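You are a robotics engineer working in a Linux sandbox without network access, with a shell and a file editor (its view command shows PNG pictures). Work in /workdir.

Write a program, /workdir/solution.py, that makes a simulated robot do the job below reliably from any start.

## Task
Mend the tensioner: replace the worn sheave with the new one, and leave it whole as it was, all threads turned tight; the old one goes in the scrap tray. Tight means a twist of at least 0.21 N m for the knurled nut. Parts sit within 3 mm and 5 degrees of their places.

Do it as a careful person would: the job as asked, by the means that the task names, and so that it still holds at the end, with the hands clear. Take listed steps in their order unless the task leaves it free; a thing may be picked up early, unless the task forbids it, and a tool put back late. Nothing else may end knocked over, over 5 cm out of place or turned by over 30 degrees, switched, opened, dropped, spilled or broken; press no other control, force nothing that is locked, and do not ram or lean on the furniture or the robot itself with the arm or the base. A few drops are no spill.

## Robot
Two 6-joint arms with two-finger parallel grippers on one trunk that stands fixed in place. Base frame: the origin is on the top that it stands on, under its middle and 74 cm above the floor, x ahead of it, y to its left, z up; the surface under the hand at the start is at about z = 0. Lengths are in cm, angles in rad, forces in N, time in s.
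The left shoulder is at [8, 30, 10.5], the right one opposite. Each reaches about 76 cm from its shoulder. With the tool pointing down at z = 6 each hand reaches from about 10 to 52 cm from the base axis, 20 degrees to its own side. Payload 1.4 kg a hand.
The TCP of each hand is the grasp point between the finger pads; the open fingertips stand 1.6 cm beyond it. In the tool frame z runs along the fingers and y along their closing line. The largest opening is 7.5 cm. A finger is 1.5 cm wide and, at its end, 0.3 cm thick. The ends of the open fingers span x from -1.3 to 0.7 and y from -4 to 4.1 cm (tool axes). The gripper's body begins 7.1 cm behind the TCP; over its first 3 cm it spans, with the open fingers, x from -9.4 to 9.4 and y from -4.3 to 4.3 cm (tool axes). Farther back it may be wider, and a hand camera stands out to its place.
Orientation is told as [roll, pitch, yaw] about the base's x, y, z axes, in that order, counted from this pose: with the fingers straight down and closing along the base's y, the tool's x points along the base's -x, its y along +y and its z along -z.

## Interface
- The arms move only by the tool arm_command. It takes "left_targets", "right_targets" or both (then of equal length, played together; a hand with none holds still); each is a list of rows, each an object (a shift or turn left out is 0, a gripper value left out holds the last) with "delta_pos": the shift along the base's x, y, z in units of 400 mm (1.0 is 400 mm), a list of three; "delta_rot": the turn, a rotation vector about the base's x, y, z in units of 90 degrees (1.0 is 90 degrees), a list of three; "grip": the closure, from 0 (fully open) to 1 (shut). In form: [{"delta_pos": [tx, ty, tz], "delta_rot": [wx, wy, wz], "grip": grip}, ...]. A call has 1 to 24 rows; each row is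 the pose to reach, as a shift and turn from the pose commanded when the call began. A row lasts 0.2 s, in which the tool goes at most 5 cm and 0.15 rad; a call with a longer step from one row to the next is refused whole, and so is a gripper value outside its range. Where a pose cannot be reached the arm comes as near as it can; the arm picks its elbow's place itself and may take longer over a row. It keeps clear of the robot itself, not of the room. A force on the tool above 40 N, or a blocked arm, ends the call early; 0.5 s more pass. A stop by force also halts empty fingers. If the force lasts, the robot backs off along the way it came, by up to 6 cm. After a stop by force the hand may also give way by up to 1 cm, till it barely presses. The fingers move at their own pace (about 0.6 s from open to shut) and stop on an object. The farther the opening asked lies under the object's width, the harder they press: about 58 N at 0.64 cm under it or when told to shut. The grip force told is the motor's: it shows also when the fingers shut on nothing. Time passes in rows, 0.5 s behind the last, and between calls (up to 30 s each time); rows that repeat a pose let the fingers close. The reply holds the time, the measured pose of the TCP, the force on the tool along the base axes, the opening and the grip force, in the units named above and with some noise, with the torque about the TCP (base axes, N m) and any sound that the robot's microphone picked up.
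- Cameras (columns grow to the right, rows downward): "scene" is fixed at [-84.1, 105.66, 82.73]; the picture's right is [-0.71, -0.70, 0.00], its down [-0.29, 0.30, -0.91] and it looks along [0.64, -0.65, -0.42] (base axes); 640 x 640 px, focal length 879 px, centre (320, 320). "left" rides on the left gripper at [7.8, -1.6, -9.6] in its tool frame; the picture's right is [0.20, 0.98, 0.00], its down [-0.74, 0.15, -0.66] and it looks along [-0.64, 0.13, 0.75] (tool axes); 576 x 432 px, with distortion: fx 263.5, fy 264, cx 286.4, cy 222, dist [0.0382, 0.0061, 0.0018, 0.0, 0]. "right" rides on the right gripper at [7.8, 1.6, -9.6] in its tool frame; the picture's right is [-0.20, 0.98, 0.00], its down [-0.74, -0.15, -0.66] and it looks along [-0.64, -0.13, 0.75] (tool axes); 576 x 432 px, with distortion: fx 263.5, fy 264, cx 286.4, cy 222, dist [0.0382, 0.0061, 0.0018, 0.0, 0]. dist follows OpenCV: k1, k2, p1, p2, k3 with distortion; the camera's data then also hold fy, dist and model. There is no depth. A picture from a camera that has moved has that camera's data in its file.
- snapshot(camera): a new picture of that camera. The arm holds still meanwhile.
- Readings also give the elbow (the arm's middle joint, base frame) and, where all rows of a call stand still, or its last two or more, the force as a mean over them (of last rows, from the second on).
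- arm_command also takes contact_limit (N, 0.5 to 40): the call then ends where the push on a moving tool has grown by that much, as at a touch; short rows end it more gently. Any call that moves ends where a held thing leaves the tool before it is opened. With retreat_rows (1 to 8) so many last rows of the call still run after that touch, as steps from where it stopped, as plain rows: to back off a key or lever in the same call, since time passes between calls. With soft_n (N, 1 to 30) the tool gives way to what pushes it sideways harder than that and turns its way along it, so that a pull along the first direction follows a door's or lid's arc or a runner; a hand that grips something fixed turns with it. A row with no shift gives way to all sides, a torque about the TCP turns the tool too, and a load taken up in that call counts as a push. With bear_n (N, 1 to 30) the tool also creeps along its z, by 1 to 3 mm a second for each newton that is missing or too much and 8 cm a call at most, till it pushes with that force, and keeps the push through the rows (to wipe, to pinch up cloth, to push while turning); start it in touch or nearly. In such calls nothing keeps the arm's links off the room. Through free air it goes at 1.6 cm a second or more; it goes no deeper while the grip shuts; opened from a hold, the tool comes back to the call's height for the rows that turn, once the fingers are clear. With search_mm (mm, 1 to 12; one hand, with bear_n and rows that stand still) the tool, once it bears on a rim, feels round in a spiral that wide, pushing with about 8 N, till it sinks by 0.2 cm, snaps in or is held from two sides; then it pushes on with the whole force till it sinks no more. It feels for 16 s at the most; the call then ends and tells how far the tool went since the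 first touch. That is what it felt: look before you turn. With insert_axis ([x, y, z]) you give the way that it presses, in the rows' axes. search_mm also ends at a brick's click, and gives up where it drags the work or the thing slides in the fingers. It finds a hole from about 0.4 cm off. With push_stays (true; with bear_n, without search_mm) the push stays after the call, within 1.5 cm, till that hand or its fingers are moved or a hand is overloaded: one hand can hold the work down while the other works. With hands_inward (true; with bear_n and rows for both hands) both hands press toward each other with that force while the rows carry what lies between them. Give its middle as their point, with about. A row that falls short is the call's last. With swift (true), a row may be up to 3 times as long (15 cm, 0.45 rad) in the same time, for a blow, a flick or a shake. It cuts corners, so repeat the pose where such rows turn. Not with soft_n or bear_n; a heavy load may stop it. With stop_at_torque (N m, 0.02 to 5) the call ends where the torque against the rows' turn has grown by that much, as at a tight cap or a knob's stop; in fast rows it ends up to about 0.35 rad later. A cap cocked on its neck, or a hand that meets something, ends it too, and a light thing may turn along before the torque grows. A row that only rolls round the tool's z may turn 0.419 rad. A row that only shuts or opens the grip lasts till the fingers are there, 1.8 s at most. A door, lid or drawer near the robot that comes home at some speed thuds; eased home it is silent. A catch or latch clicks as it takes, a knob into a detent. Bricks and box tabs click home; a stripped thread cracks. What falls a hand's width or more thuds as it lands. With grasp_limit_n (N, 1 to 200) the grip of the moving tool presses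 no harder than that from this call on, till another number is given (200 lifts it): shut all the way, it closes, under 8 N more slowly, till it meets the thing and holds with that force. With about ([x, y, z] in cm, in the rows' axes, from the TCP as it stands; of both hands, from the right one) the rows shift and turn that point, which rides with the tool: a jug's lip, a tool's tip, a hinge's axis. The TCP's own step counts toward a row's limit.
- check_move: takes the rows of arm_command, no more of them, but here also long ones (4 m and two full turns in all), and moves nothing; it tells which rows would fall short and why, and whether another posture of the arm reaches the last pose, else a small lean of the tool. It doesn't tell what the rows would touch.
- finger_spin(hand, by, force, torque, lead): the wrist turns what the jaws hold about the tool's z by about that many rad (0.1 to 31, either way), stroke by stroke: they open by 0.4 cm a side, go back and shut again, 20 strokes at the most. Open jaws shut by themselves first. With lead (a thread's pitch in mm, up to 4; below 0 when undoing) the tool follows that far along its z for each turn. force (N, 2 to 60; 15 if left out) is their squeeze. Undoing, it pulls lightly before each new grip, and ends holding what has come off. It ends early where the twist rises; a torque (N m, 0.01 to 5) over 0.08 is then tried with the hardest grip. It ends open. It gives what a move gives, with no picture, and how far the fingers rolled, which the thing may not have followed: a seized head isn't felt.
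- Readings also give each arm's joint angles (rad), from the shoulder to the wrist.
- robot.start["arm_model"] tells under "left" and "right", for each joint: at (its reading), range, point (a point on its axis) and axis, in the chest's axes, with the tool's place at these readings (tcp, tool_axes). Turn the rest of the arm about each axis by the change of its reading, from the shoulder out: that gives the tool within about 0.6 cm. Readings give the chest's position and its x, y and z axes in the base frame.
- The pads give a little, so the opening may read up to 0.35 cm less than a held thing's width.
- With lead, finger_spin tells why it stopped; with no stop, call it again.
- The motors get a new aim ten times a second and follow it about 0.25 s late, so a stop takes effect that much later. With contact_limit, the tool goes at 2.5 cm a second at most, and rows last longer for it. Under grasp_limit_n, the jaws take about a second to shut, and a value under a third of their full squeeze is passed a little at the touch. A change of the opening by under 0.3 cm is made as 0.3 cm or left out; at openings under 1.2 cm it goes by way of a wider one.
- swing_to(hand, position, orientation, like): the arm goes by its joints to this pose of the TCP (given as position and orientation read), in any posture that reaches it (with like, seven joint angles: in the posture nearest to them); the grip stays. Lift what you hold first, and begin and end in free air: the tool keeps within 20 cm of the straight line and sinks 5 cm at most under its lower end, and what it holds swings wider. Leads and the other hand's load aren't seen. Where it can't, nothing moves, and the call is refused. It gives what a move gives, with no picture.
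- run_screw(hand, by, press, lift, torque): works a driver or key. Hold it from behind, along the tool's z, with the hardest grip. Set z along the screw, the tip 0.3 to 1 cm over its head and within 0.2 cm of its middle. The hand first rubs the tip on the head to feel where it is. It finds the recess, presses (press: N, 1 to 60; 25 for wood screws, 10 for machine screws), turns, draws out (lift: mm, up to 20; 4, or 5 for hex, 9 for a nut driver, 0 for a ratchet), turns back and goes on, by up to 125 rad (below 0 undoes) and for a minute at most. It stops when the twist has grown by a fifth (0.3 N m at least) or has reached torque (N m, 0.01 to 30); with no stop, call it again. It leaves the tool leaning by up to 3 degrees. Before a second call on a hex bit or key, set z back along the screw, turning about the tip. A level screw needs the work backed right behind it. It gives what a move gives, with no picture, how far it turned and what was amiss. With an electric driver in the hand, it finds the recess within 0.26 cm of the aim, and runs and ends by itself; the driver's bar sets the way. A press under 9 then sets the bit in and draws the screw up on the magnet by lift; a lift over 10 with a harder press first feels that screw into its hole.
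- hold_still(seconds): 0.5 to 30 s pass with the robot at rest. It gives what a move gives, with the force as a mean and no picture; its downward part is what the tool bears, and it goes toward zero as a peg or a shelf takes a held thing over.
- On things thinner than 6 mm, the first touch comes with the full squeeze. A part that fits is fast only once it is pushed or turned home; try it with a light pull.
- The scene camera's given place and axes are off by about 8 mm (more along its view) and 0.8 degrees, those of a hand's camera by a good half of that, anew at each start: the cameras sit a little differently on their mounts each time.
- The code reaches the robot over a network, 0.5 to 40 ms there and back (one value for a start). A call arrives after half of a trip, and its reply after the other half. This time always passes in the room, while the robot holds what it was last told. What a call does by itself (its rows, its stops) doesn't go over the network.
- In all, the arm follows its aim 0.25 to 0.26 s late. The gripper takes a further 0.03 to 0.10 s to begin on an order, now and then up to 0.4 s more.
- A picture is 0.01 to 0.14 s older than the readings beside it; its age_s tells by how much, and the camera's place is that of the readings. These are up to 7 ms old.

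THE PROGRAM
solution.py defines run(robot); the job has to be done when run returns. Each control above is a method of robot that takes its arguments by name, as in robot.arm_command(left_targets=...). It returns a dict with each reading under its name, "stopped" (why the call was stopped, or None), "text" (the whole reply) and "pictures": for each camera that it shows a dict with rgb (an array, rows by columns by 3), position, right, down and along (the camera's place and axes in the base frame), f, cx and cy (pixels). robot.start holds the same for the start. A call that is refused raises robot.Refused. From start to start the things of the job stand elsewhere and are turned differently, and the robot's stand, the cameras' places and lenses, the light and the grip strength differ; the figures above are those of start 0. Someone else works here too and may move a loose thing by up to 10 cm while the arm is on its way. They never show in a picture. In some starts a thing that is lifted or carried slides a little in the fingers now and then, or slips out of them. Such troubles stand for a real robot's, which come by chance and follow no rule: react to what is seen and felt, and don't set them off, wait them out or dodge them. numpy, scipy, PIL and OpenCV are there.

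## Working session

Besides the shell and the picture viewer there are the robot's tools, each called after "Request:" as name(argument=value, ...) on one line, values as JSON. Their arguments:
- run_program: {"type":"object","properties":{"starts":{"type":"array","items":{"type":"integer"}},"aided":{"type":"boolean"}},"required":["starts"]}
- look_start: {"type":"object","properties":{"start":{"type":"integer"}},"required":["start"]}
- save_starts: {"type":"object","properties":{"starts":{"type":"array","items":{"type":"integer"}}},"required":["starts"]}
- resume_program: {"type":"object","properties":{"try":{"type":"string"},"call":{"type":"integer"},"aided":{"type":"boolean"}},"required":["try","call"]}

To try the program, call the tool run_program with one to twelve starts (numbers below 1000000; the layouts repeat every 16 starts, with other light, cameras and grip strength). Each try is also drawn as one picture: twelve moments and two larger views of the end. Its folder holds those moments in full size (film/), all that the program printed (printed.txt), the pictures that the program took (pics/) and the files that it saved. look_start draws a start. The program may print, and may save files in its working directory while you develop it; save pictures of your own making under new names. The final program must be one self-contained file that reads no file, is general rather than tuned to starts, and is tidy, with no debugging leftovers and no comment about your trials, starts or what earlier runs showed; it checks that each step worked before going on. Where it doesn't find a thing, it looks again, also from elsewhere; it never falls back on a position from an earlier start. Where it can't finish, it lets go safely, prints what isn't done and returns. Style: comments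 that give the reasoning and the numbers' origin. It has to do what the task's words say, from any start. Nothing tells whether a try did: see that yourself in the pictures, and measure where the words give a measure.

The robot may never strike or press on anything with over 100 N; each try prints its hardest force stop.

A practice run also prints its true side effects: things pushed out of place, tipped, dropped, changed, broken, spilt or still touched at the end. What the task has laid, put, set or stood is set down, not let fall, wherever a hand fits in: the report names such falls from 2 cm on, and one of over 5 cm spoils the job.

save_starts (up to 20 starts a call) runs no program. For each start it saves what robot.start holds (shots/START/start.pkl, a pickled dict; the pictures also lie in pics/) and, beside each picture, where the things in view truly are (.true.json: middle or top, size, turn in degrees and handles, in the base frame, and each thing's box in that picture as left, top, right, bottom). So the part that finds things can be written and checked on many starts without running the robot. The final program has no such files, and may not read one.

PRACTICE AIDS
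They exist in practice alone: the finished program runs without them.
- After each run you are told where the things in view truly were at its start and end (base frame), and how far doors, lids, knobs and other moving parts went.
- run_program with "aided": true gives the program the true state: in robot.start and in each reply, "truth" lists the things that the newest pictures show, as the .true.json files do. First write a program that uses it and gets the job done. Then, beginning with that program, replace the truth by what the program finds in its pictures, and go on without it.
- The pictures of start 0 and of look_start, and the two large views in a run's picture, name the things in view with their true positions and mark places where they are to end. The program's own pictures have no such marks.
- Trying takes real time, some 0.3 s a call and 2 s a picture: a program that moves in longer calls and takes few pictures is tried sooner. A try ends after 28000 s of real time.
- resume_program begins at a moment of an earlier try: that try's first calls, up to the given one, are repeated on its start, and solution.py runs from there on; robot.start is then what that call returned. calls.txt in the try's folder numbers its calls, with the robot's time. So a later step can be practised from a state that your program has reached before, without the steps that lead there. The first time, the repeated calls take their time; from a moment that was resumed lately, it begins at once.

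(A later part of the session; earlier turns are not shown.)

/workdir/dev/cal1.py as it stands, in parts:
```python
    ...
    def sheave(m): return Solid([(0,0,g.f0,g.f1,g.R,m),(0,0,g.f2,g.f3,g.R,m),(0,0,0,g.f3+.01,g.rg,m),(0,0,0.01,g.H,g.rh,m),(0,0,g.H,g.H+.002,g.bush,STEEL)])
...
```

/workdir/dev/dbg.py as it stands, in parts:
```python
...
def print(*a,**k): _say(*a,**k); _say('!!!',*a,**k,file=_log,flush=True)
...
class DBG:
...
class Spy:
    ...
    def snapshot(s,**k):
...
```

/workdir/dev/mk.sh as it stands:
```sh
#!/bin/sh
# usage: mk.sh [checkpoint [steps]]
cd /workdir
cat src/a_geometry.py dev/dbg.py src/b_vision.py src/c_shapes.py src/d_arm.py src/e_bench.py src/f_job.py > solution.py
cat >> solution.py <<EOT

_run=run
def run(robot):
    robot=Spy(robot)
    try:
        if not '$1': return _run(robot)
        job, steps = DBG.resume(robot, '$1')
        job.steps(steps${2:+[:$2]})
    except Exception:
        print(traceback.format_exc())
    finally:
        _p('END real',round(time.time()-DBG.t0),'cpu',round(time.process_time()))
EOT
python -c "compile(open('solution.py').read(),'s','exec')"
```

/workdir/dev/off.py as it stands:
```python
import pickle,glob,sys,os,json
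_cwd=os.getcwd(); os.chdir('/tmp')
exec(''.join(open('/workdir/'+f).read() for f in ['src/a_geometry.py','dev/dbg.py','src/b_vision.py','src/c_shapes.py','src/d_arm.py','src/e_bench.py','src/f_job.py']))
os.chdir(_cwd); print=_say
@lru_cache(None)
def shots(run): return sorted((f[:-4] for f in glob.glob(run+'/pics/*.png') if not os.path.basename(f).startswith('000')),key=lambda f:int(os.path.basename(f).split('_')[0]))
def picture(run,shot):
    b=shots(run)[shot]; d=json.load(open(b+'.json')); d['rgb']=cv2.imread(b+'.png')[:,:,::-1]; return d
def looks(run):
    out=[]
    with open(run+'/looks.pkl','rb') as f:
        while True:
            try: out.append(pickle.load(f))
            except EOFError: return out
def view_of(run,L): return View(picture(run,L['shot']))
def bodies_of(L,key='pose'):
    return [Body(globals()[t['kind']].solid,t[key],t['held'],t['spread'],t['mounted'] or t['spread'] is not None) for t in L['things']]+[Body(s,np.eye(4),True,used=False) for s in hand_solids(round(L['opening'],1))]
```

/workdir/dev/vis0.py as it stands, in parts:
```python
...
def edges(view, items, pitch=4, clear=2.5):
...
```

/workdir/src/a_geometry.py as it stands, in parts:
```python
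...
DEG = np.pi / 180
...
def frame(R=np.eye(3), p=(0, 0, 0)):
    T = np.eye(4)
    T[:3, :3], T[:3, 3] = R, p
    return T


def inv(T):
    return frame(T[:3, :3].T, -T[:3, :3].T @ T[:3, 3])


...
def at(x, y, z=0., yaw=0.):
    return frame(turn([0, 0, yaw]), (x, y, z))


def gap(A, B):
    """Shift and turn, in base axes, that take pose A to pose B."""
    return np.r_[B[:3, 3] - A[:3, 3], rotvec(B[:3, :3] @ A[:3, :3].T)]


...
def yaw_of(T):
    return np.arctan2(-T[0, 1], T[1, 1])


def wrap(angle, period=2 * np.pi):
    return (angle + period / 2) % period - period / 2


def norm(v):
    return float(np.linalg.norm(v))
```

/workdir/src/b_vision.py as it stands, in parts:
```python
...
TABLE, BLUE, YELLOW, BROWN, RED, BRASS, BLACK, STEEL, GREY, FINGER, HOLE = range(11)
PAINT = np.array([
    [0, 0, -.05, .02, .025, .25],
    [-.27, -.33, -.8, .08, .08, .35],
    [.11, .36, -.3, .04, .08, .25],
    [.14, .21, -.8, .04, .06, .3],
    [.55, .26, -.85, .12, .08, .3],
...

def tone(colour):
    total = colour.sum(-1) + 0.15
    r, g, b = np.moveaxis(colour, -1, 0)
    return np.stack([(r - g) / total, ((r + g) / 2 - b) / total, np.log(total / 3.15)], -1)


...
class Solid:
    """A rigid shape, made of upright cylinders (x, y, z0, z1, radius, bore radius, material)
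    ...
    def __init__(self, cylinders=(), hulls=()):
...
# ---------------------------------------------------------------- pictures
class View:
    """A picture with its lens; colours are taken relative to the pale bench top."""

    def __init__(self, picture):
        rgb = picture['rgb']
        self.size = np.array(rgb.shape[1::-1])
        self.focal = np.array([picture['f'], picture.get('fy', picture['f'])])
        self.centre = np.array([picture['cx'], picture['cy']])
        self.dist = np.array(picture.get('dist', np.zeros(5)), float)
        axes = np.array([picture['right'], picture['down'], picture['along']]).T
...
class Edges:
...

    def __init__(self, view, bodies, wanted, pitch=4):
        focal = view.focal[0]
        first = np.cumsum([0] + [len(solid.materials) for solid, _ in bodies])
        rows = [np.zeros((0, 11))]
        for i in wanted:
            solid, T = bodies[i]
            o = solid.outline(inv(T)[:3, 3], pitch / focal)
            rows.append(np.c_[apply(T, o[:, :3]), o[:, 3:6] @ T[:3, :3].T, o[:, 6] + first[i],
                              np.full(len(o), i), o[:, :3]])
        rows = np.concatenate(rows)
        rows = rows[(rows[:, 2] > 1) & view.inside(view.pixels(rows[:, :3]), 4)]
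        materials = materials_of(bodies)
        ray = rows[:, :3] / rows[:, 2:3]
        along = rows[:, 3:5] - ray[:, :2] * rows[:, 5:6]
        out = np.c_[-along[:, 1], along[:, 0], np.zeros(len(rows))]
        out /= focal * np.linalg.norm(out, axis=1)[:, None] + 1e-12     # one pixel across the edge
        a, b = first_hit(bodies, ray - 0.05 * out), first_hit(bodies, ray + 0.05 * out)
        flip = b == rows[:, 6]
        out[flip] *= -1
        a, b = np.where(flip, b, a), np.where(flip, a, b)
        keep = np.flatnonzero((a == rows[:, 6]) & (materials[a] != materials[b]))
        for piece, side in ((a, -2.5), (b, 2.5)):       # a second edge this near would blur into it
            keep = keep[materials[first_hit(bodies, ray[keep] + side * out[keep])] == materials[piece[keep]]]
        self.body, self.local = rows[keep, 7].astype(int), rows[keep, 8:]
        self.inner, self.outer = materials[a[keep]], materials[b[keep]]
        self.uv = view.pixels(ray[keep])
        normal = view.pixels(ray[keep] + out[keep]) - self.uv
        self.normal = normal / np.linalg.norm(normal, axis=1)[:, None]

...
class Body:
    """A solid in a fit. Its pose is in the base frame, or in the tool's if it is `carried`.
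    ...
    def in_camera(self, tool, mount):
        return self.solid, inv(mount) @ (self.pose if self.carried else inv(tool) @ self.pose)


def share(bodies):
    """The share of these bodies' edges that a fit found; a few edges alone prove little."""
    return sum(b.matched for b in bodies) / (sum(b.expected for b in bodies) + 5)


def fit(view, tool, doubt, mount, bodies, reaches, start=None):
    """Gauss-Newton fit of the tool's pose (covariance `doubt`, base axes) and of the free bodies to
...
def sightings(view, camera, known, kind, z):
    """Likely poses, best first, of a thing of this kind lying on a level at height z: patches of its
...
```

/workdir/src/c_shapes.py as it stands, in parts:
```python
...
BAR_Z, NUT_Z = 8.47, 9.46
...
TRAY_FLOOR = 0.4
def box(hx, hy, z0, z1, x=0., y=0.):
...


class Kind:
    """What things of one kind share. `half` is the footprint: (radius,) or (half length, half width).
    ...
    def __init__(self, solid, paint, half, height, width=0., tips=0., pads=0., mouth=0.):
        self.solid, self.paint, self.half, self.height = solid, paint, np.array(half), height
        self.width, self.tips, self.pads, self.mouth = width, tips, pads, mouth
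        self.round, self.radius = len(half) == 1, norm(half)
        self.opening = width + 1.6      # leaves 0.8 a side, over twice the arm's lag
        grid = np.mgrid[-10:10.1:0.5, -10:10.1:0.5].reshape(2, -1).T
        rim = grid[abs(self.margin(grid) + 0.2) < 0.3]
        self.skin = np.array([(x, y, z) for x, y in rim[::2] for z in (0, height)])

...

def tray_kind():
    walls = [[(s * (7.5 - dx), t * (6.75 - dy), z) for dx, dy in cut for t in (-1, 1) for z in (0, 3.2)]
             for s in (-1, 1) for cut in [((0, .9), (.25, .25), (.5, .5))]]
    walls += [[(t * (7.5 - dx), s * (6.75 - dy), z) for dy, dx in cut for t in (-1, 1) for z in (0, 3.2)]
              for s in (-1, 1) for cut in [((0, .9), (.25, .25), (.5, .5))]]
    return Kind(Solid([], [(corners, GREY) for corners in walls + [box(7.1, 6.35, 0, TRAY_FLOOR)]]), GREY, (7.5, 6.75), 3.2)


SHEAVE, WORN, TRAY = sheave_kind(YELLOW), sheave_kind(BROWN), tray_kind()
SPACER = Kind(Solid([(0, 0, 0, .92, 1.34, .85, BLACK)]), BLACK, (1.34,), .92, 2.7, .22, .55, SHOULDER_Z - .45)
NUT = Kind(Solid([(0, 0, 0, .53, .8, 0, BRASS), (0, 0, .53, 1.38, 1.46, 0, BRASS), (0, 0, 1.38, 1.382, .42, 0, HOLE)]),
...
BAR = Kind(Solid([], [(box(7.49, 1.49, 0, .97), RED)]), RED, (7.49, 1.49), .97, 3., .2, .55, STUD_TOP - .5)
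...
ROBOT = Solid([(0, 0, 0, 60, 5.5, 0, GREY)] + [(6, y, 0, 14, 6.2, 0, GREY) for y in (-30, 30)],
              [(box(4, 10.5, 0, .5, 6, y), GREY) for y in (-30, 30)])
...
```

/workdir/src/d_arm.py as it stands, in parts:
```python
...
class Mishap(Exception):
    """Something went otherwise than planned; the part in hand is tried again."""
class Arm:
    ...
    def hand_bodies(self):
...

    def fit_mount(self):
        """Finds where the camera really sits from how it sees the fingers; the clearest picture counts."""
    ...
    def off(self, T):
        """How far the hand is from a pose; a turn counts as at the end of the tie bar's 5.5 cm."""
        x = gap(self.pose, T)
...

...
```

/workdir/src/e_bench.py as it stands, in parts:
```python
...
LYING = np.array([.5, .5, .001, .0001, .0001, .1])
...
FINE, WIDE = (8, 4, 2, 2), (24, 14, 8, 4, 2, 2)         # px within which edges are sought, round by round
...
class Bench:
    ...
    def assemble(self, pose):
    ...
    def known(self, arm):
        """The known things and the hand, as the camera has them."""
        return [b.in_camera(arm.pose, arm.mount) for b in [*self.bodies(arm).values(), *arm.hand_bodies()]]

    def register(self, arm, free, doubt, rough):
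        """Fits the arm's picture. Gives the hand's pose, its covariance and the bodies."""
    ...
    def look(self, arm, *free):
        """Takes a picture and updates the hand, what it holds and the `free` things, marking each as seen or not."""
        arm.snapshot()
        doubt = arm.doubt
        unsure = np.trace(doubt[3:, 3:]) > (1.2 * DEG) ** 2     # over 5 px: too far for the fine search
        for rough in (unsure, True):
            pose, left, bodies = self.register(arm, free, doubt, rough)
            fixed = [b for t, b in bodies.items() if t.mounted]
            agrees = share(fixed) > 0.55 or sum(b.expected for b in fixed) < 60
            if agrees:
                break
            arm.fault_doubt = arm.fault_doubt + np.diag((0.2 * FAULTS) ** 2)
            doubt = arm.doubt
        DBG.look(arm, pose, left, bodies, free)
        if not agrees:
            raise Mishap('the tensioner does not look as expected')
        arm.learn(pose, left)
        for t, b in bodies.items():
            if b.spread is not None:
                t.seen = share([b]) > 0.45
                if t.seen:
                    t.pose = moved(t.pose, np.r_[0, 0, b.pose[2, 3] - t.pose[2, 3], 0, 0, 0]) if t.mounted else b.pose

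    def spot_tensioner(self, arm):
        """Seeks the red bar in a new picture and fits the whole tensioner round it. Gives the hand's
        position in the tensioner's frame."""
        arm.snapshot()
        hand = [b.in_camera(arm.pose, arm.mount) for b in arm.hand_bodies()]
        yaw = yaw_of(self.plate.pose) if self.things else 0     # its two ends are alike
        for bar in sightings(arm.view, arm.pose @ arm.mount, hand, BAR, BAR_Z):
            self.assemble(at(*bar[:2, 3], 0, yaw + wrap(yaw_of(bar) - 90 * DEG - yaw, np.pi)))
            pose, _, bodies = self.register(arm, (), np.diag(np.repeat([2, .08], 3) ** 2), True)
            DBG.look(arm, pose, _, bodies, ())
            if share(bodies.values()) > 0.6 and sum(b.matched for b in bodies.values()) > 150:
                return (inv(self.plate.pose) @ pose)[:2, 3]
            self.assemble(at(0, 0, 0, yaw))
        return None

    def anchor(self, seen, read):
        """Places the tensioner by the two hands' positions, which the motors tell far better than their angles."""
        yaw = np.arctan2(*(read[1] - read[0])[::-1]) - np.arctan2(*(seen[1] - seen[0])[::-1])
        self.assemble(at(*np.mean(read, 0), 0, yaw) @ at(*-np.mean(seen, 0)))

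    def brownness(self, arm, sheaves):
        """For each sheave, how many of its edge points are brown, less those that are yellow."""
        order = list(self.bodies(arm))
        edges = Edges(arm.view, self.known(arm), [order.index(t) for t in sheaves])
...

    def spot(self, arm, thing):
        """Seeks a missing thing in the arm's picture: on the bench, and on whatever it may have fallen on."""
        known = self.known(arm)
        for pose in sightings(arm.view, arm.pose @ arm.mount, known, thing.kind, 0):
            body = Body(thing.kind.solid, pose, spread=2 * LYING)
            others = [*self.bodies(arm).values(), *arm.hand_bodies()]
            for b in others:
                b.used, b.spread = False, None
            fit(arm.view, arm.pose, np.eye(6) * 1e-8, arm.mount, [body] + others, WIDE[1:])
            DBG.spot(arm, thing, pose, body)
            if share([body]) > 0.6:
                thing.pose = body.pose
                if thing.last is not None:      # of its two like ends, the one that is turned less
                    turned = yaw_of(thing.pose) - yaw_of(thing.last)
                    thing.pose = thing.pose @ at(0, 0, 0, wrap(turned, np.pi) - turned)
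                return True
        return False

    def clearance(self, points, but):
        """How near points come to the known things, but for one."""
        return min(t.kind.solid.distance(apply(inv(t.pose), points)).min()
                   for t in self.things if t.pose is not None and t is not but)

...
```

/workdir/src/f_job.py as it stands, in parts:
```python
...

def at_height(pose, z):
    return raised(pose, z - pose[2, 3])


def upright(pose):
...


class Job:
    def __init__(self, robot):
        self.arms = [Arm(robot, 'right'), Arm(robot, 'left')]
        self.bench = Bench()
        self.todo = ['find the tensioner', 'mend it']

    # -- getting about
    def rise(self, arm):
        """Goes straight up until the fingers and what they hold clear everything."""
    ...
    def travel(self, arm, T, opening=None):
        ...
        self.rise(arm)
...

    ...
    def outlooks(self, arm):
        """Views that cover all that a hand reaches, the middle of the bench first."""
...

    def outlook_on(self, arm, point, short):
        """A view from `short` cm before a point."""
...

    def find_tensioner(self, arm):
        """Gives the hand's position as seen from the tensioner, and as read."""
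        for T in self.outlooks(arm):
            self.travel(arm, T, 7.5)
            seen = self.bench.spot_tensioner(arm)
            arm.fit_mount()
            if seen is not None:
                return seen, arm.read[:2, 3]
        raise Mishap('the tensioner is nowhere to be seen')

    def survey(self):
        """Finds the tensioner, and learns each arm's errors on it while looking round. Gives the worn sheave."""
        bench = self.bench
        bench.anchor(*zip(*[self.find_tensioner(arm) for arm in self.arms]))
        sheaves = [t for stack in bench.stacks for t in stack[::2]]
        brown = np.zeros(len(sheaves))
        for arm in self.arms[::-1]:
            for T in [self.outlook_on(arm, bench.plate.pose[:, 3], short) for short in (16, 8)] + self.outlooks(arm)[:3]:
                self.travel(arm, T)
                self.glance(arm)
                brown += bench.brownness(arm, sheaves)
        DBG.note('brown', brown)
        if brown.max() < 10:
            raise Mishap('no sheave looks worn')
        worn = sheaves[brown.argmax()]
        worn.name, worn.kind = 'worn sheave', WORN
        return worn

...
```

View /workdir/pics/m.png

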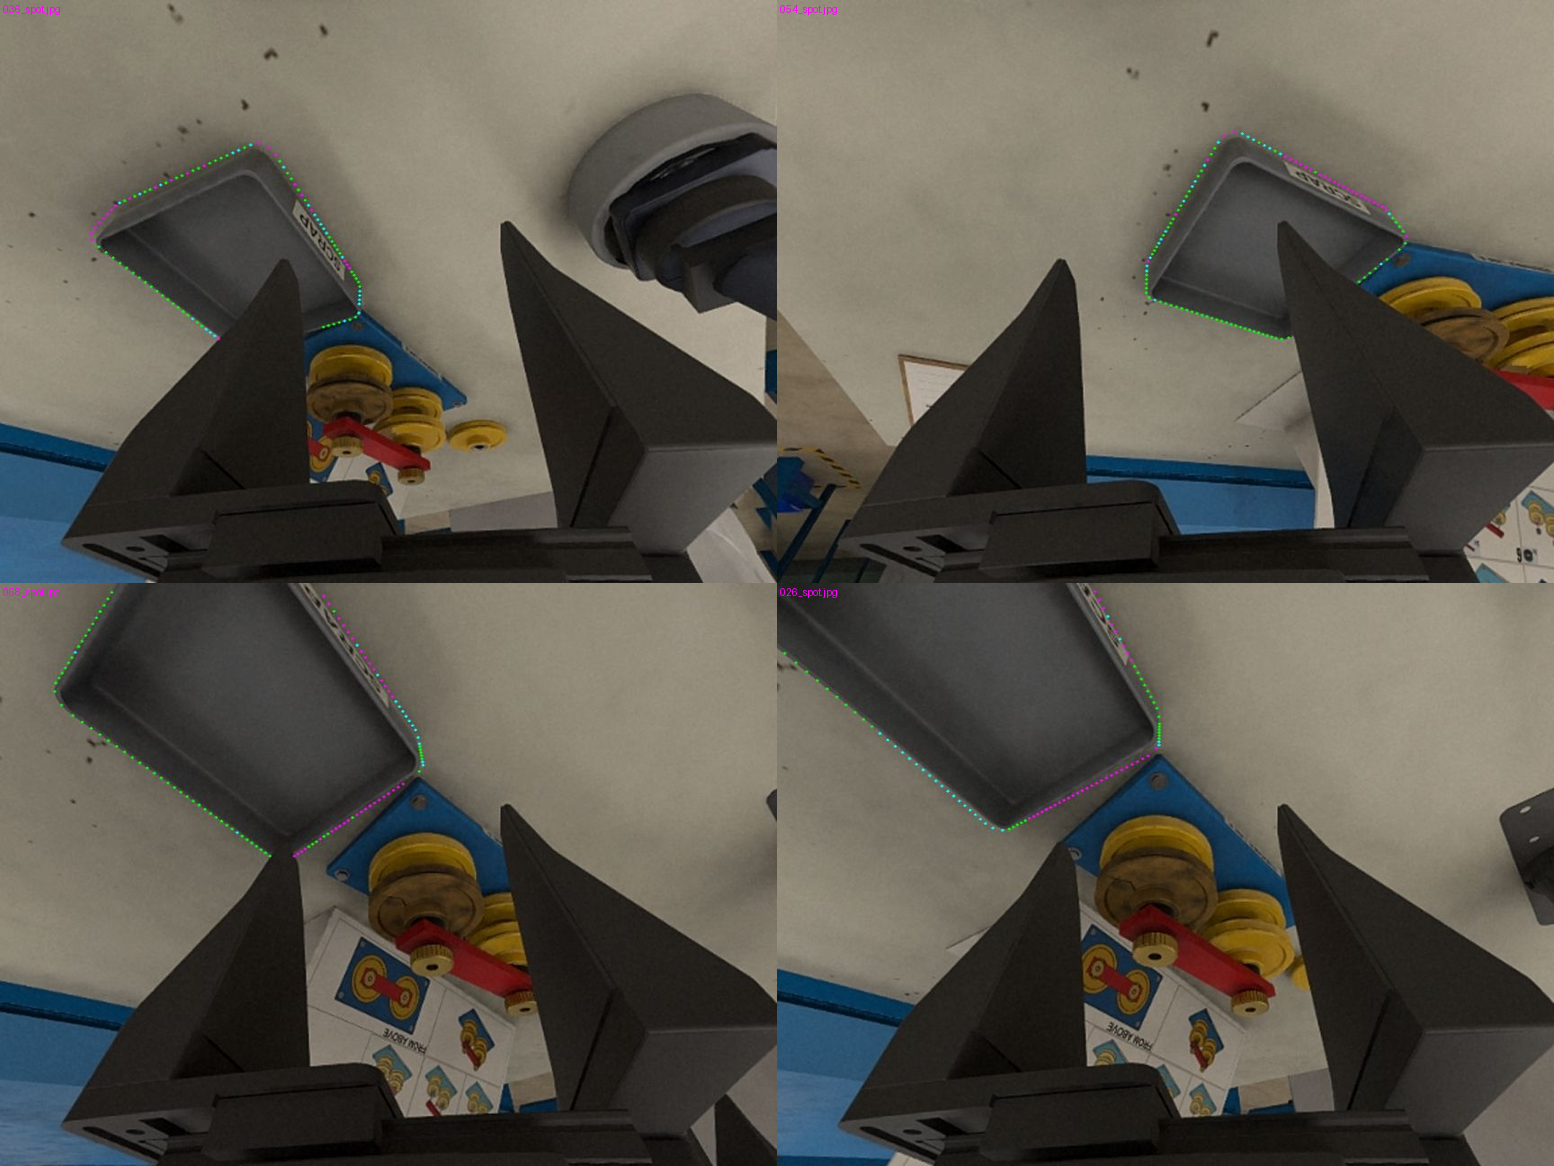

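```bash
cd /workdir && cat > dev/ev1.py <<'EOF'
# offline evaluation of colours: edge shares on the tensioner, and spotting of tray / new sheave
exec(open('/workdir/dev/off.py').read())
NEW=np.array([[0,0,-.15,.008,.014,.3],[-.19,-.28,-.85,.06,.07,.33],[.09,.29,-.45,.025,.07,.28],[.10,.18,-.9,.025,.035,.28],[.47,.24,-.95,.11,.07,.3],[.08,.2,-.55,.05,.06,.42],
 [.02,.03,-1.7,.06,.07,.4],[-.007,-.03,-.65,.018,.03,.4],[-.01,-.033,-.7,.01,.022,.33],[.003,0,-1.2,.02,.025,.3],[.1,.24,-1.65,.06,.1,.45]])
OLD=PAINT.copy()
def run_eval(P,label,runs):
    PAINT[:]=P; A=[];TR=[];SH=[]
    for run in runs:
        Ls=[L for L in looks(run) if L['doubt'][0,0]<3.9 and any(t['name']=='right nut' for t in L['things'])]
        truth={}
        for L in looks(run):
            for t in L['truth'] or []:
                if t['name']=='scrap tray': truth['tray']=t
                if t['name']=='sheave' and t['centre'][2]<1.5: truth['new']=t
        seen=set()
        for L in Ls:
            if L['shot'] in seen or len(seen)>11: continue
            fx=[t for t in L['things'] if t['mounted']]; e=sum(t['expected'] for t in fx)
            if e>60 and sum(t['matched'] for t in fx)<.6*e: continue
            if np.abs(gap(L['prior'],L['pose'])[:3]).max()>1.5: continue
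            seen.add(L['shot'])
            L['things']=fx
            for t in fx:
                if t['name'] in('right upper sheave','worn sheave'): t['kind']='WORN'
            v=view_of(run,L); bs=bodies_of(L)
            pose,_=fit(v,L['pose'],L['doubt'],L['mount'],bs,FINE)
            A.append([(b.matched,b.expected) for b in bs[:len(fx)]])
            for b in bs: b.used=False
            known=[b.in_camera(pose,L['mount']) for b in bs+[Body(ROBOT,np.eye(4))]]
            for key,kind,out in(('tray',TRAY,TR),('new',SHEAVE,SH)):
                for p in sightings(v,pose@L['mount'],known,kind,0):
                    b=Body(kind.solid,p,spread=2*LYING); fit(v,pose,np.eye(6)*1e-8,L['mount'],[b]+bs,WIDE[1:])
                    d=norm(b.pose[:2,3]-truth[key]['centre'][:2]); dy=0 if kind.round else abs(wrap(yaw_of(b.pose)-truth[key]['yaw']*DEG,np.pi))/DEG
                    out.append((int(run.split('start')[1]),L['shot'],d,dy,b.matched,b.expected,share([b])))
    A=np.array(A).sum(0); print(label,'shares',(A[:,0]/A[:,1]).round(2),'all',(A[:,0].sum()/A[:,1].sum()).round(3))
    for n,R in(('tray',np.array(TR)),('new',np.array(SH))):
        good=(R[:,2]<1.3)&(R[:,3]<10); bad=R[:,2]>2.5
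        print('  ',n,'good',good.sum(),'share pct',np.percentile(R[good,6],[5,25,50,75]),'bad',bad.sum(),'top',np.sort(R[bad,6])[::-1][:6],'best per start',np.array([R[good&(R[:,0]==s),6].max(initial=0) for s in np.unique(R[:,0])]))
    return np.array(TR),np.array(SH)
if __name__=='__main__':
    runs=sorted(glob.glob('/workdir/runs/024_*'))
    run_eval({'old':OLD,'new':NEW}[sys.argv[1]],sys.argv[1],runs)
EOF
(python dev/ev1.py old > /tmp/o1 2>&1 &  python dev/ev1.py new > /tmp/o2 2>&1; wait); cat /tmp/o1 /tmp/o2
```

```text
/workdir/dev/ev1.py:35: RuntimeWarning: invalid value encountered in divide
  A=np.array(A).sum(0); print(label,'shares',(A[:,0]/A[:,1]).round(2),'all',(A[:,0].sum()/A[:,1].sum()).round(3))
old shares [0.8  0.96 0.81 0.79 0.98  nan 0.74 0.82 0.98  nan 0.92 0.63] all 0.855
   tray good 31 share pct [0.22 0.47 0.52 0.6 ] bad 201 top [0.41 0.41 0.4  0.37 0.36 0.36] best per start [0.68 0.   0.   0.72 0.72 0.   0.52 0.48 0.63 0.52 0.7  0.  ]
   new good 52 share pct [0.64 0.72 0.75 0.77] bad 122 top [0.66 0.64 0.56 0.56 0.55 0.53] best per start [0.85 0.77 0.82 0.86 0.81 0.   0.   0.85 0.82 0.76 0.8  0.77]
/workdir/dev/ev1.py:35: RuntimeWarning: invalid value encountered in divide
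  A=np.array(A).sum(0); print(label,'shares',(A[:,0]/A[:,1]).round(2),'all',(A[:,0].sum()/A[:,1].sum()).round(3))
new shares [0.81 0.95 0.86 0.81 0.98  nan 0.88 0.84 0.98  nan 0.91 0.72] all 0.876
   tray good 39 share pct [0.28 0.38 0.46 0.62] bad 173 top [0.77 0.49 0.47 0.46 0.44 0.42] best per start [0.6  0.   0.   0.69 0.69 0.   0.52 0.67 0.68 0.73 0.75 0.  ]
   new good 52 share pct [0.65 0.72 0.76 0.78] bad 133 top [0.68 0.65 0.64 0.56 0.54 0.53] best per start [0.82 0.81 0.78 0.86 0.81 0.   0.   0.85 0.81 0.8  0.8  0.79]
```

```bash
cd /workdir && cat > /tmp/e2.py <<'EOF'
__name__='x'
exec(open('/workdir/dev/ev1.py').read())
TR,SH=run_eval(NEW,'new',sorted(glob.glob('/workdir/runs/024_*')))
for n,R,th in(('tray',TR,.4),('new',SH,.45)):
    print(n); print(R[(R[:,6]>th)&((R[:,2]>1.3))])
EOF
python /tmp/e2.py 2>&1 | tail -60
```

```text
new shares [0.81 0.95 0.86 0.81 0.98  nan 0.88 0.84 0.98  nan 0.91 0.72] all 0.876
   tray good 39 share pct [0.28 0.38 0.46 0.62] bad 173 top [0.77 0.49 0.47 0.46 0.44 0.42] best per start [0.6  0.   0.   0.69 0.69 0.   0.52 0.67 0.68 0.73 0.75 0.  ]
   new good 52 share pct [0.65 0.72 0.76 0.78] bad 133 top [0.68 0.65 0.64 0.56 0.54 0.53] best per start [0.82 0.81 0.78 0.86 0.81 0.   0.   0.85 0.81 0.8  0.8  0.79]
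tray
[[  1.     6.     1.84  81.72  16.    26.     0.52]
 [ 10.    11.     1.87   1.05   7.     8.     0.54]
 [ 11.     8.     2.25   2.95  11.    22.     0.41]
 [ 11.     8.     1.74  86.87  12.    21.     0.46]
 [ 12.    10.     2.45   1.85  22.    23.     0.79]
 [ 12.    13.     3.25  87.55  40.    81.     0.47]
 [ 12.    13.     2.4    2.46  43.    79.     0.51]
 [ 12.    16.     2.42   2.39  57.   111.     0.49]
 [  2.     9.     3.32  83.54  17.    35.     0.42]
 [  2.    16.     1.72   2.78  54.   108.     0.48]
 [  3.     2.     2.12   3.2   19.    23.     0.68]
 [  3.     3.     2.66  14.46  15.    29.     0.44]
 [  3.     3.     1.83  78.54  19.    32.     0.51]
 [  3.     7.     3.25  87.26  37.    70.     0.49]
 [  3.     8.     3.23  87.59  32.    64.     0.46]
 [  3.    11.     2.14   2.38  57.   101.     0.54]
 [  4.     4.     2.33  82.85  15.    23.     0.54]
 [  5.    13.     1.7    1.84  12.    17.     0.55]
 [  5.    13.     1.35  86.12  12.    16.     0.57]
 [  5.    14.     1.49   0.55  25.    39.     0.57]
 [  5.    14.     1.48  89.97  20.    37.     0.48]
 [  5.    15.     1.56   0.6   25.    25.     0.83]
 [  6.     7.     3.02  88.95  27.    30.     0.77]
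 [  8.     7.     1.76  88.69  16.    19.     0.67]
 [  9.    13.     1.37   0.37  28.    54.     0.47]
 [  9.    14.     1.37  88.11  28.    52.     0.49]
 [  9.    15.     1.36  87.9   28.    54.     0.47]
 [  9.    16.     2.12  84.33  19.    20.     0.76]]
new
[[ 1.   21.   24.73  0.    9.   12.    0.53]
 [10.    7.    1.42  0.   38.   47.    0.73]
 [10.   15.   30.46  0.   11.   18.    0.48]
 [11.    8.    1.34  0.   62.   77.    0.76]
 [11.   11.    1.32  0.   58.   74.    0.73]
 [11.   12.    1.34  0.   61.   78.    0.73]
 [11.   15.    1.45  0.   17.   17.    0.77]
 [12.    0.    1.95  0.   45.   52.    0.79]
 [12.   14.   18.81  0.   12.   20.    0.48]
 [ 5.   18.   38.51  0.   15.   22.    0.56]
 [ 6.    7.    3.03  0.   51.   73.    0.65]
 [ 6.    7.   39.17  0.   13.   19.    0.54]
 [ 7.    8.    1.78  0.   66.   82.    0.76]
 [ 7.    9.   30.95  0.   21.   41.    0.46]
 [ 7.    9.    1.57  0.   32.   38.    0.74]
 [ 7.   11.    1.78  0.   70.   87.    0.76]
 [ 7.   12.    1.81  0.   73.   91.    0.76]
 [ 9.    6.   28.99  0.   14.   17.    0.64]
 [ 9.    9.    1.61  0.   53.   90.    0.56]
 [ 9.   13.    1.59  0.   25.   28.    0.76]
 [ 9.   13.   31.1   0.   15.   17.    0.68]
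 [ 9.   14.    1.32  0.   73.   91.    0.76]
 [ 9.   15.    1.35  0.   26.   26.    0.84]
 [ 9.   16.    1.34  0.   62.   77.    0.76]
 [ 9.   17.    1.33  0.   69.   86.    0.76]
 [ 9.   18.    1.34  0.   69.   86.    0.76]
 [ 9.   20.   30.3   0.   16.   30.    0.46]]
```

```bash
cd /workdir && python - <<'EOF'
import re
p='src/b_vision.py'; s=open(p).read()
a=s.index('PAINT = np.array(['); b=s.index('def tone')
s=s[:a]+'''# Each material's tone (redness, yellowness, log brightness; the bench top is 0), and how much each of
# the three varies with light, shade and camera. Measured on hand camera pictures.
PAINT = np.array([
    [0, 0, -.15, .008, .014, .3],           # bench top
    [-.19, -.28, -.85, .06, .07, .33],      # base plate
    [.09, .29, -.45, .025, .07, .28],       # good sheaves
    [.10, .18, -.9, .025, .035, .28],       # worn sheave
    [.47, .24, -.95, .11, .07, .3],         # tie bar
    [.08, .2, -.55, .05, .06, .42],         # nuts
    [.02, .03, -1.7, .06, .07, .4],         # spacers
    [-.007, -.03, -.65, .018, .03, .4],     # posts, bolts and bearings
    [-.01, -.033, -.7, .01, .022, .33],     # tray
    [.003, 0, -1.2, .02, .025, .3],         # fingers
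    [.1, .24, -1.65, .06, .1, .45]])        # a nut's bore


'''+s[b:]
open(p,'w').write(s)

p='src/c_shapes.py'; s=open(p).read()
a=s.index('def tray_kind'); b=s.index('SHEAVE, WORN, TRAY')
s=s[:a]+'''def tray_kind():
    # Four upright walls, 0.5 thick, that meet in rounded corners.
    half, cut = np.array([7.5, 6.75]), np.array([(0, .9), (.25, .25), (.5, .5)])
    ends = [[(side * x, end * y) for x, y in half - cut for end in (-1, 1)] for side in (-1, 1)]
    sides = [[(end * x, side * y) for x, y in half - cut[:, ::-1] for end in (-1, 1)] for side in (-1, 1)]
    hulls = [[(x, y, z) for x, y in wall for z in (0, 3.2)] for wall in ends + sides] + [box(7.1, 6.35, 0, TRAY_FLOOR)]
    return Kind(Solid([], [(corners, GREY) for corners in hulls]), GREY, half, 3.2)


'''+s[b:]
s=s.replace('''        self.opening = width + 1.6 ''','''        self.girth = 2 * np.pi * self.radius if self.round else 4 * sum(half)
        self.opening = width + 1.6 ''')
open(p,'w').write(s)

p='src/e_bench.py'; s=open(p).read()
s=s.replace('''        """The known things and the hand, as the camera has them."""
        return [b.in_camera(arm.pose, arm.mount) for b in [*self.bodies(arm).values(), *arm.hand_bodies()]]''','''        """The known things and the robot, as the camera has them."""
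        bodies = [*self.bodies(arm).values(), *arm.hand_bodies(), Body(ROBOT, np.eye(4))]
        return [b.in_camera(arm.pose, arm.mount) for b in bodies]''')
s=s.replace('''                t.seen = share([b]) > 0.45''','''                t.seen = share([b]) > (0.3 if t.kind is TRAY else 0.45)     # grey blurs into its own shade''')
a=s.index('    def spot_tensioner'); b=s.index('    def anchor')
s=s[:a]+'''    def spot_tensioner(self, arm):
        """Fits the tensioner to a new picture: where the other hand saw it, or round anything like its
        red bar. Gives the hand's position in the tensioner's frame."""
        arm.snapshot()
        hand = [b.in_camera(arm.pose, arm.mount) for b in arm.hand_bodies()]
        before = [self.plate.pose] if self.things else []
        yaw = yaw_of(before[0]) if before else 0     # its two ends are alike
        guesses = [at(*bar[:2, 3], 0, yaw + wrap(yaw_of(bar) - 90 * DEG - yaw, np.pi))
                   for bar in sightings(arm.view, arm.pose @ arm.mount, hand, BAR, BAR_Z)]
        for guess in before + guesses:
            self.assemble(guess)
            pose, _, bodies = self.register(arm, (), np.diag(np.repeat([2, .08], 3) ** 2), True)
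            DBG.look(arm, pose, _, bodies, ())
            # The leaflet's flat drawings match under half of the edges.
            if share(bodies.values()) > 0.6 and sum(b.matched for b in bodies.values()) > 100:
                self.assemble(at_height(upright(arm.pose @ inv(pose) @ guess), 0))
                return (inv(guess) @ pose)[:2, 3]
        self.things = []
        for pose in before:
            self.assemble(pose)
        return None

'''+s[b:]
a=s.index('    def spot(self'); b=s.index('    def clearance')
s=s[:a]+'''    def spot(self, arm, thing):
        """Seeks a missing thing in the arm's picture: on the bench, and on whatever it may have fallen on."""
        camera, kind = arm.pose @ arm.mount, thing.kind
        others = [*self.bodies(arm).values(), *arm.hand_bodies()]
        for b in others:
            b.used, b.spread = False, None
        best = 0.4      # the share of its whole outline; a glimpse of less may be a drawing on the leaflet
        for pose in sightings(arm.view, camera, self.known(arm), kind, 0):
            body = Body(kind.solid, pose, spread=2 * LYING)
            fit(arm.view, arm.pose, np.eye(6) * 1e-8, arm.mount, [body] + others, WIDE[1:])
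            DBG.spot(arm, thing, pose, body)
            whole = kind.girth * arm.view.focal[0] / (PITCH * norm(pose[:3, 3] - camera[:3, 3]))
            if body.matched / whole > best and share([body]) > (0.4 if kind is TRAY else 0.55):
                best, thing.pose = body.matched / whole, body.pose
        if thing.pose is not None and thing.last is not None:       # of its two like ends, the one turned less
            turned = yaw_of(thing.pose) - yaw_of(thing.last)
            thing.pose = thing.pose @ at(0, 0, 0, wrap(turned, np.pi) - turned)

'''+s[b:]
open(p,'w').write(s)

p='src/b_vision.py'; s=open(p).read()
s=s.replace('def __init__(self, view, bodies, wanted, pitch=4):','def __init__(self, view, bodies, wanted, pitch=PITCH):')
s=s.replace('''class View:
''','''PITCH = 4       # px between the points at which an edge is measured


class View:
''')
open(p,'w').write(s)

p='src/f_job.py'; s=open(p).read()
a=s.index('def at_height'); b=s.index('class Job')
helpers=s[a:b]; s=s[:a]+s[b:]
a=s.index('    def find_tensioner'); b=s.index('        sheaves = [t for stack')
s=s[:a]+'''    def find_tensioner(self, arm):
        """Gives the hand's position as seen from the tensioner, and as read."""
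        near = [self.outlook_on(arm, self.bench.plate.pose[:, 3], short) for short in (8, 14) if self.bench.things]
        for T in near + self.outlooks(arm):
            self.travel(arm, T, 7.5)
            seen = self.bench.spot_tensioner(arm)
            arm.fit_mount()
            if seen is not None:
                return seen, arm.read[:2, 3]
        raise Mishap('the tensioner is nowhere to be seen')

    def survey(self):
        """Finds the tensioner, and learns each arm's errors on it while looking round. Gives the worn sheave."""
        bench = self.bench
        self.find_tensioner(self.arms[0])
        bench.anchor(*zip(*[self.find_tensioner(arm) for arm in self.arms]))
'''+s[b:]
open(p,'w').write(s)
p='src/a_geometry.py'; s=open(p).read()
s=s.replace('def wrap(',helpers+'def wrap(')
open(p,'w').write(s)
EOF
sh dev/mk.sh && echo ok
```

```text
ok
```

Request:
run_program(starts=[0], aided=true)

```text
start 0: the program ran to its end; ended at 830 s after 587 calls; force stops 0; side effects: none; picture: runs/025_start0/film.png
truly, at the start (base frame, cm): sheave middle [25.5, 10.5, 3.0], turned -90.0 degrees; sheave middle [25.5, -0.5, 3.0], turned -90.0 degrees; sheave middle [25.5, 10.5, 6.3], turned -90.0 degrees; shaft spacer middle [25.5, 10.5, 8.0], turned -90.0 degrees; sheave middle [23.2, 32.9, 1.2], turned 83.0 degrees; shaft spacer middle [25.5, -0.5, 8.0], turned -90.0 degrees; tie bar middle [25.5, 5.0, 9.0], turned -90.0 degrees; knurled nut middle [25.5, 10.5, 10.2], turned -90.0 degrees; knurled nut middle [25.5, -0.5, 10.2], turned -90.0 degrees; worn sheave middle [25.5, -0.5, 6.3], turned -90.0 degrees; scrap top [21.2, -21.8, 0.4], turned -73.0 degrees; scrap tray middle [21.2, -21.8, 1.6], turned -73.0 degrees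; repair clipboard middle [58.0, -43.0, 0.6], turned -99.0 degrees; tensioner leaflet middle [53.3, 1.0, 13.3], turned -78.0 degrees
truly, at the end (base frame, cm): sheave middle [25.5, 10.5, 3.0], turned -90.0 degrees; sheave middle [25.5, -0.5, 3.0], turned -90.0 degrees; sheave middle [25.5, 10.5, 6.3], turned -90.0 degrees; sheave middle [25.5, -0.5, 6.3], turned 16.0 degrees; shaft spacer middle [25.5, -0.5, 8.0], turned -127.0 degrees; tie bar middle [25.5, 5.1, 9.0], turned -90.0 degrees; knurled nut middle [11.3, 1.7, 1.4], turned 82.0 degrees; knurled nut middle [13.7, -11.7, 0.7], turned -111.0 degrees; worn sheave middle [21.4, -21.8, 1.6], turned -119.0 degrees; scrap top [21.2, -21.8, 0.4], turned -73.0 degrees; scrap tray middle [21.2, -21.8, 1.6], turned -73.0 degrees; tensioner leaflet middle [53.3, 1.0, 13.3], turned -78.0 degrees; repair clipboard middle [58.0, -43.0, 0.6], turned -99.0 degrees
Trying again: the hand does not get to its place.
Trying again: the left arm stopped: stopped in row 9 (left hand): the held thing left the tool; the commanded pose is now the measured one.
Trying again: a move was refused: row 1 steps farther than a row can; nothing moved.
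Trying again: the fingers missed the left nut.
Trying again: the fingers missed the left nut.
Trying again: the fingers missed the left nut.
Trying again: the fingers missed the left nut.
Trying again: the fingers missed the left nut.
Given up: the left nut could not be put on the tensioner. Not done: put the left nut on the tensioner; put the right nut on the tensioner.
```

View /workdir/runs/025_start0/film.png

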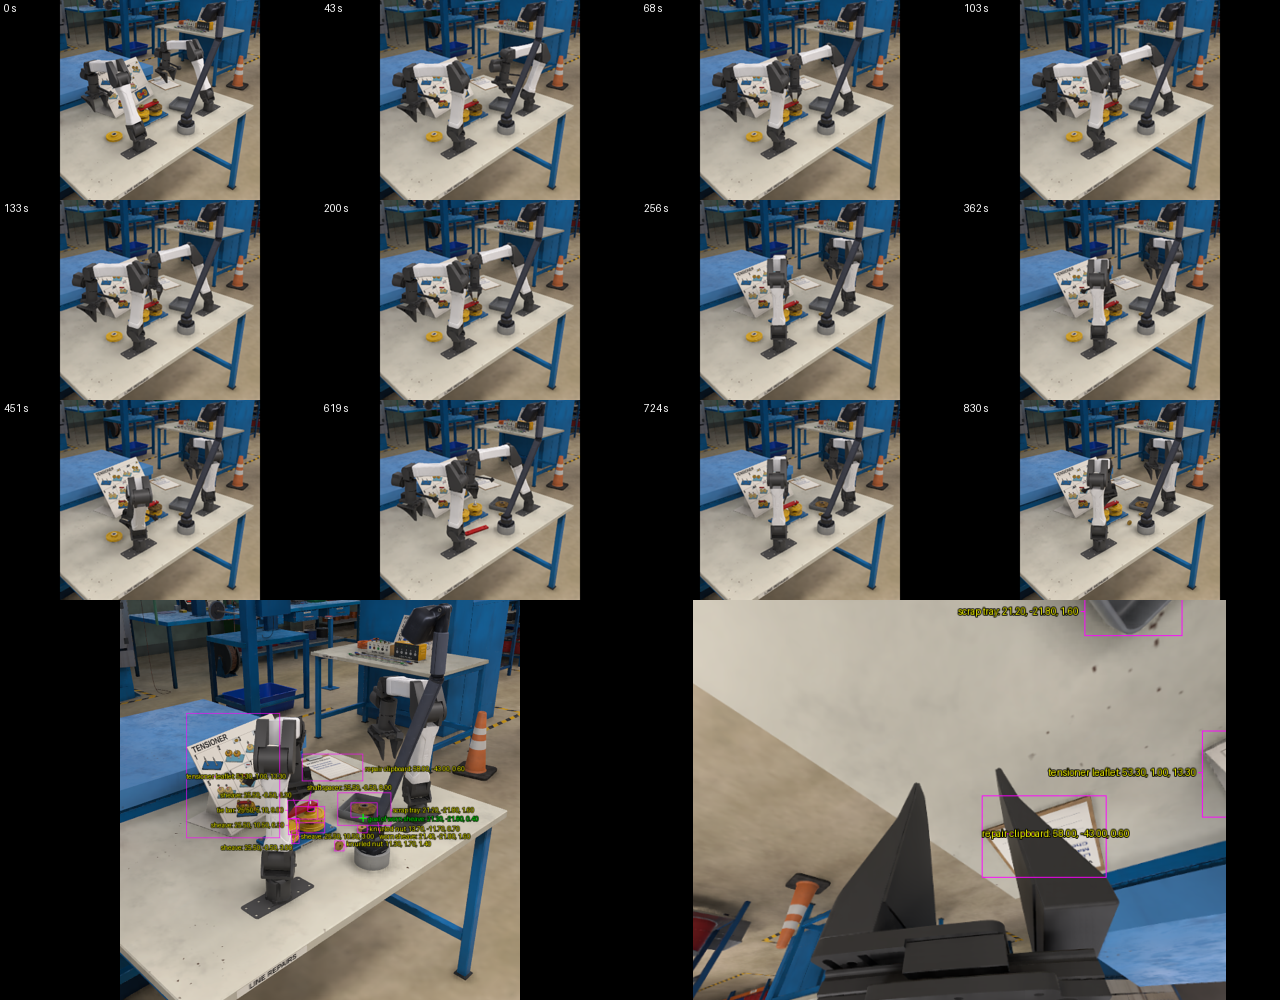

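```bash
cd /workdir && grep -nE 'STEP|!!!|missed|END' runs/025_start0/log.txt | cut -c1-200
```

```text
52:STEP right nut on the bench call 31 real 28 cpu 8
184:STEP left nut on the bench call 134 real 119 cpu 12
318:STEP tie bar on the bench call 239 real 212 cpu 16
354:STEP right upper spacer on the bench call 268 real 231 cpu 18
389:STEP worn sheave in the scrap tray call 296 real 248 cpu 19
421:STEP new sheave on the tensioner call 322 real 264 cpu 21
465:STEP right upper spacer on the tensioner call 357 real 286 cpu 22
520:STEP tie bar on the tensioner call 404 real 311 cpu 24
562:STEP left nut on the tensioner call 437 real 330 cpu 26
574:!!! Trying again: the hand does not get to its place.
631:!!! Trying again: the left arm stopped: stopped in row 9 (left hand): the held thing left the tool; the commanded pose is now the measured one.
642:!!! Trying again: a move was refused: row 1 steps farther than a row can; nothing moved.
668:!!! Trying again: the fingers missed the left nut.
685:!!! Trying again: the fingers missed the left nut.
700:!!! Trying again: the fingers missed the left nut.
714:!!! Trying again: the fingers missed the left nut.
729:!!! Trying again: the fingers missed the left nut.
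730:!!! Given up: the left nut could not be put on the tensioner. Not done: put the left nut on the tensioner; put the right nut on the tensioner.
731:END real 407 cpu 32
```

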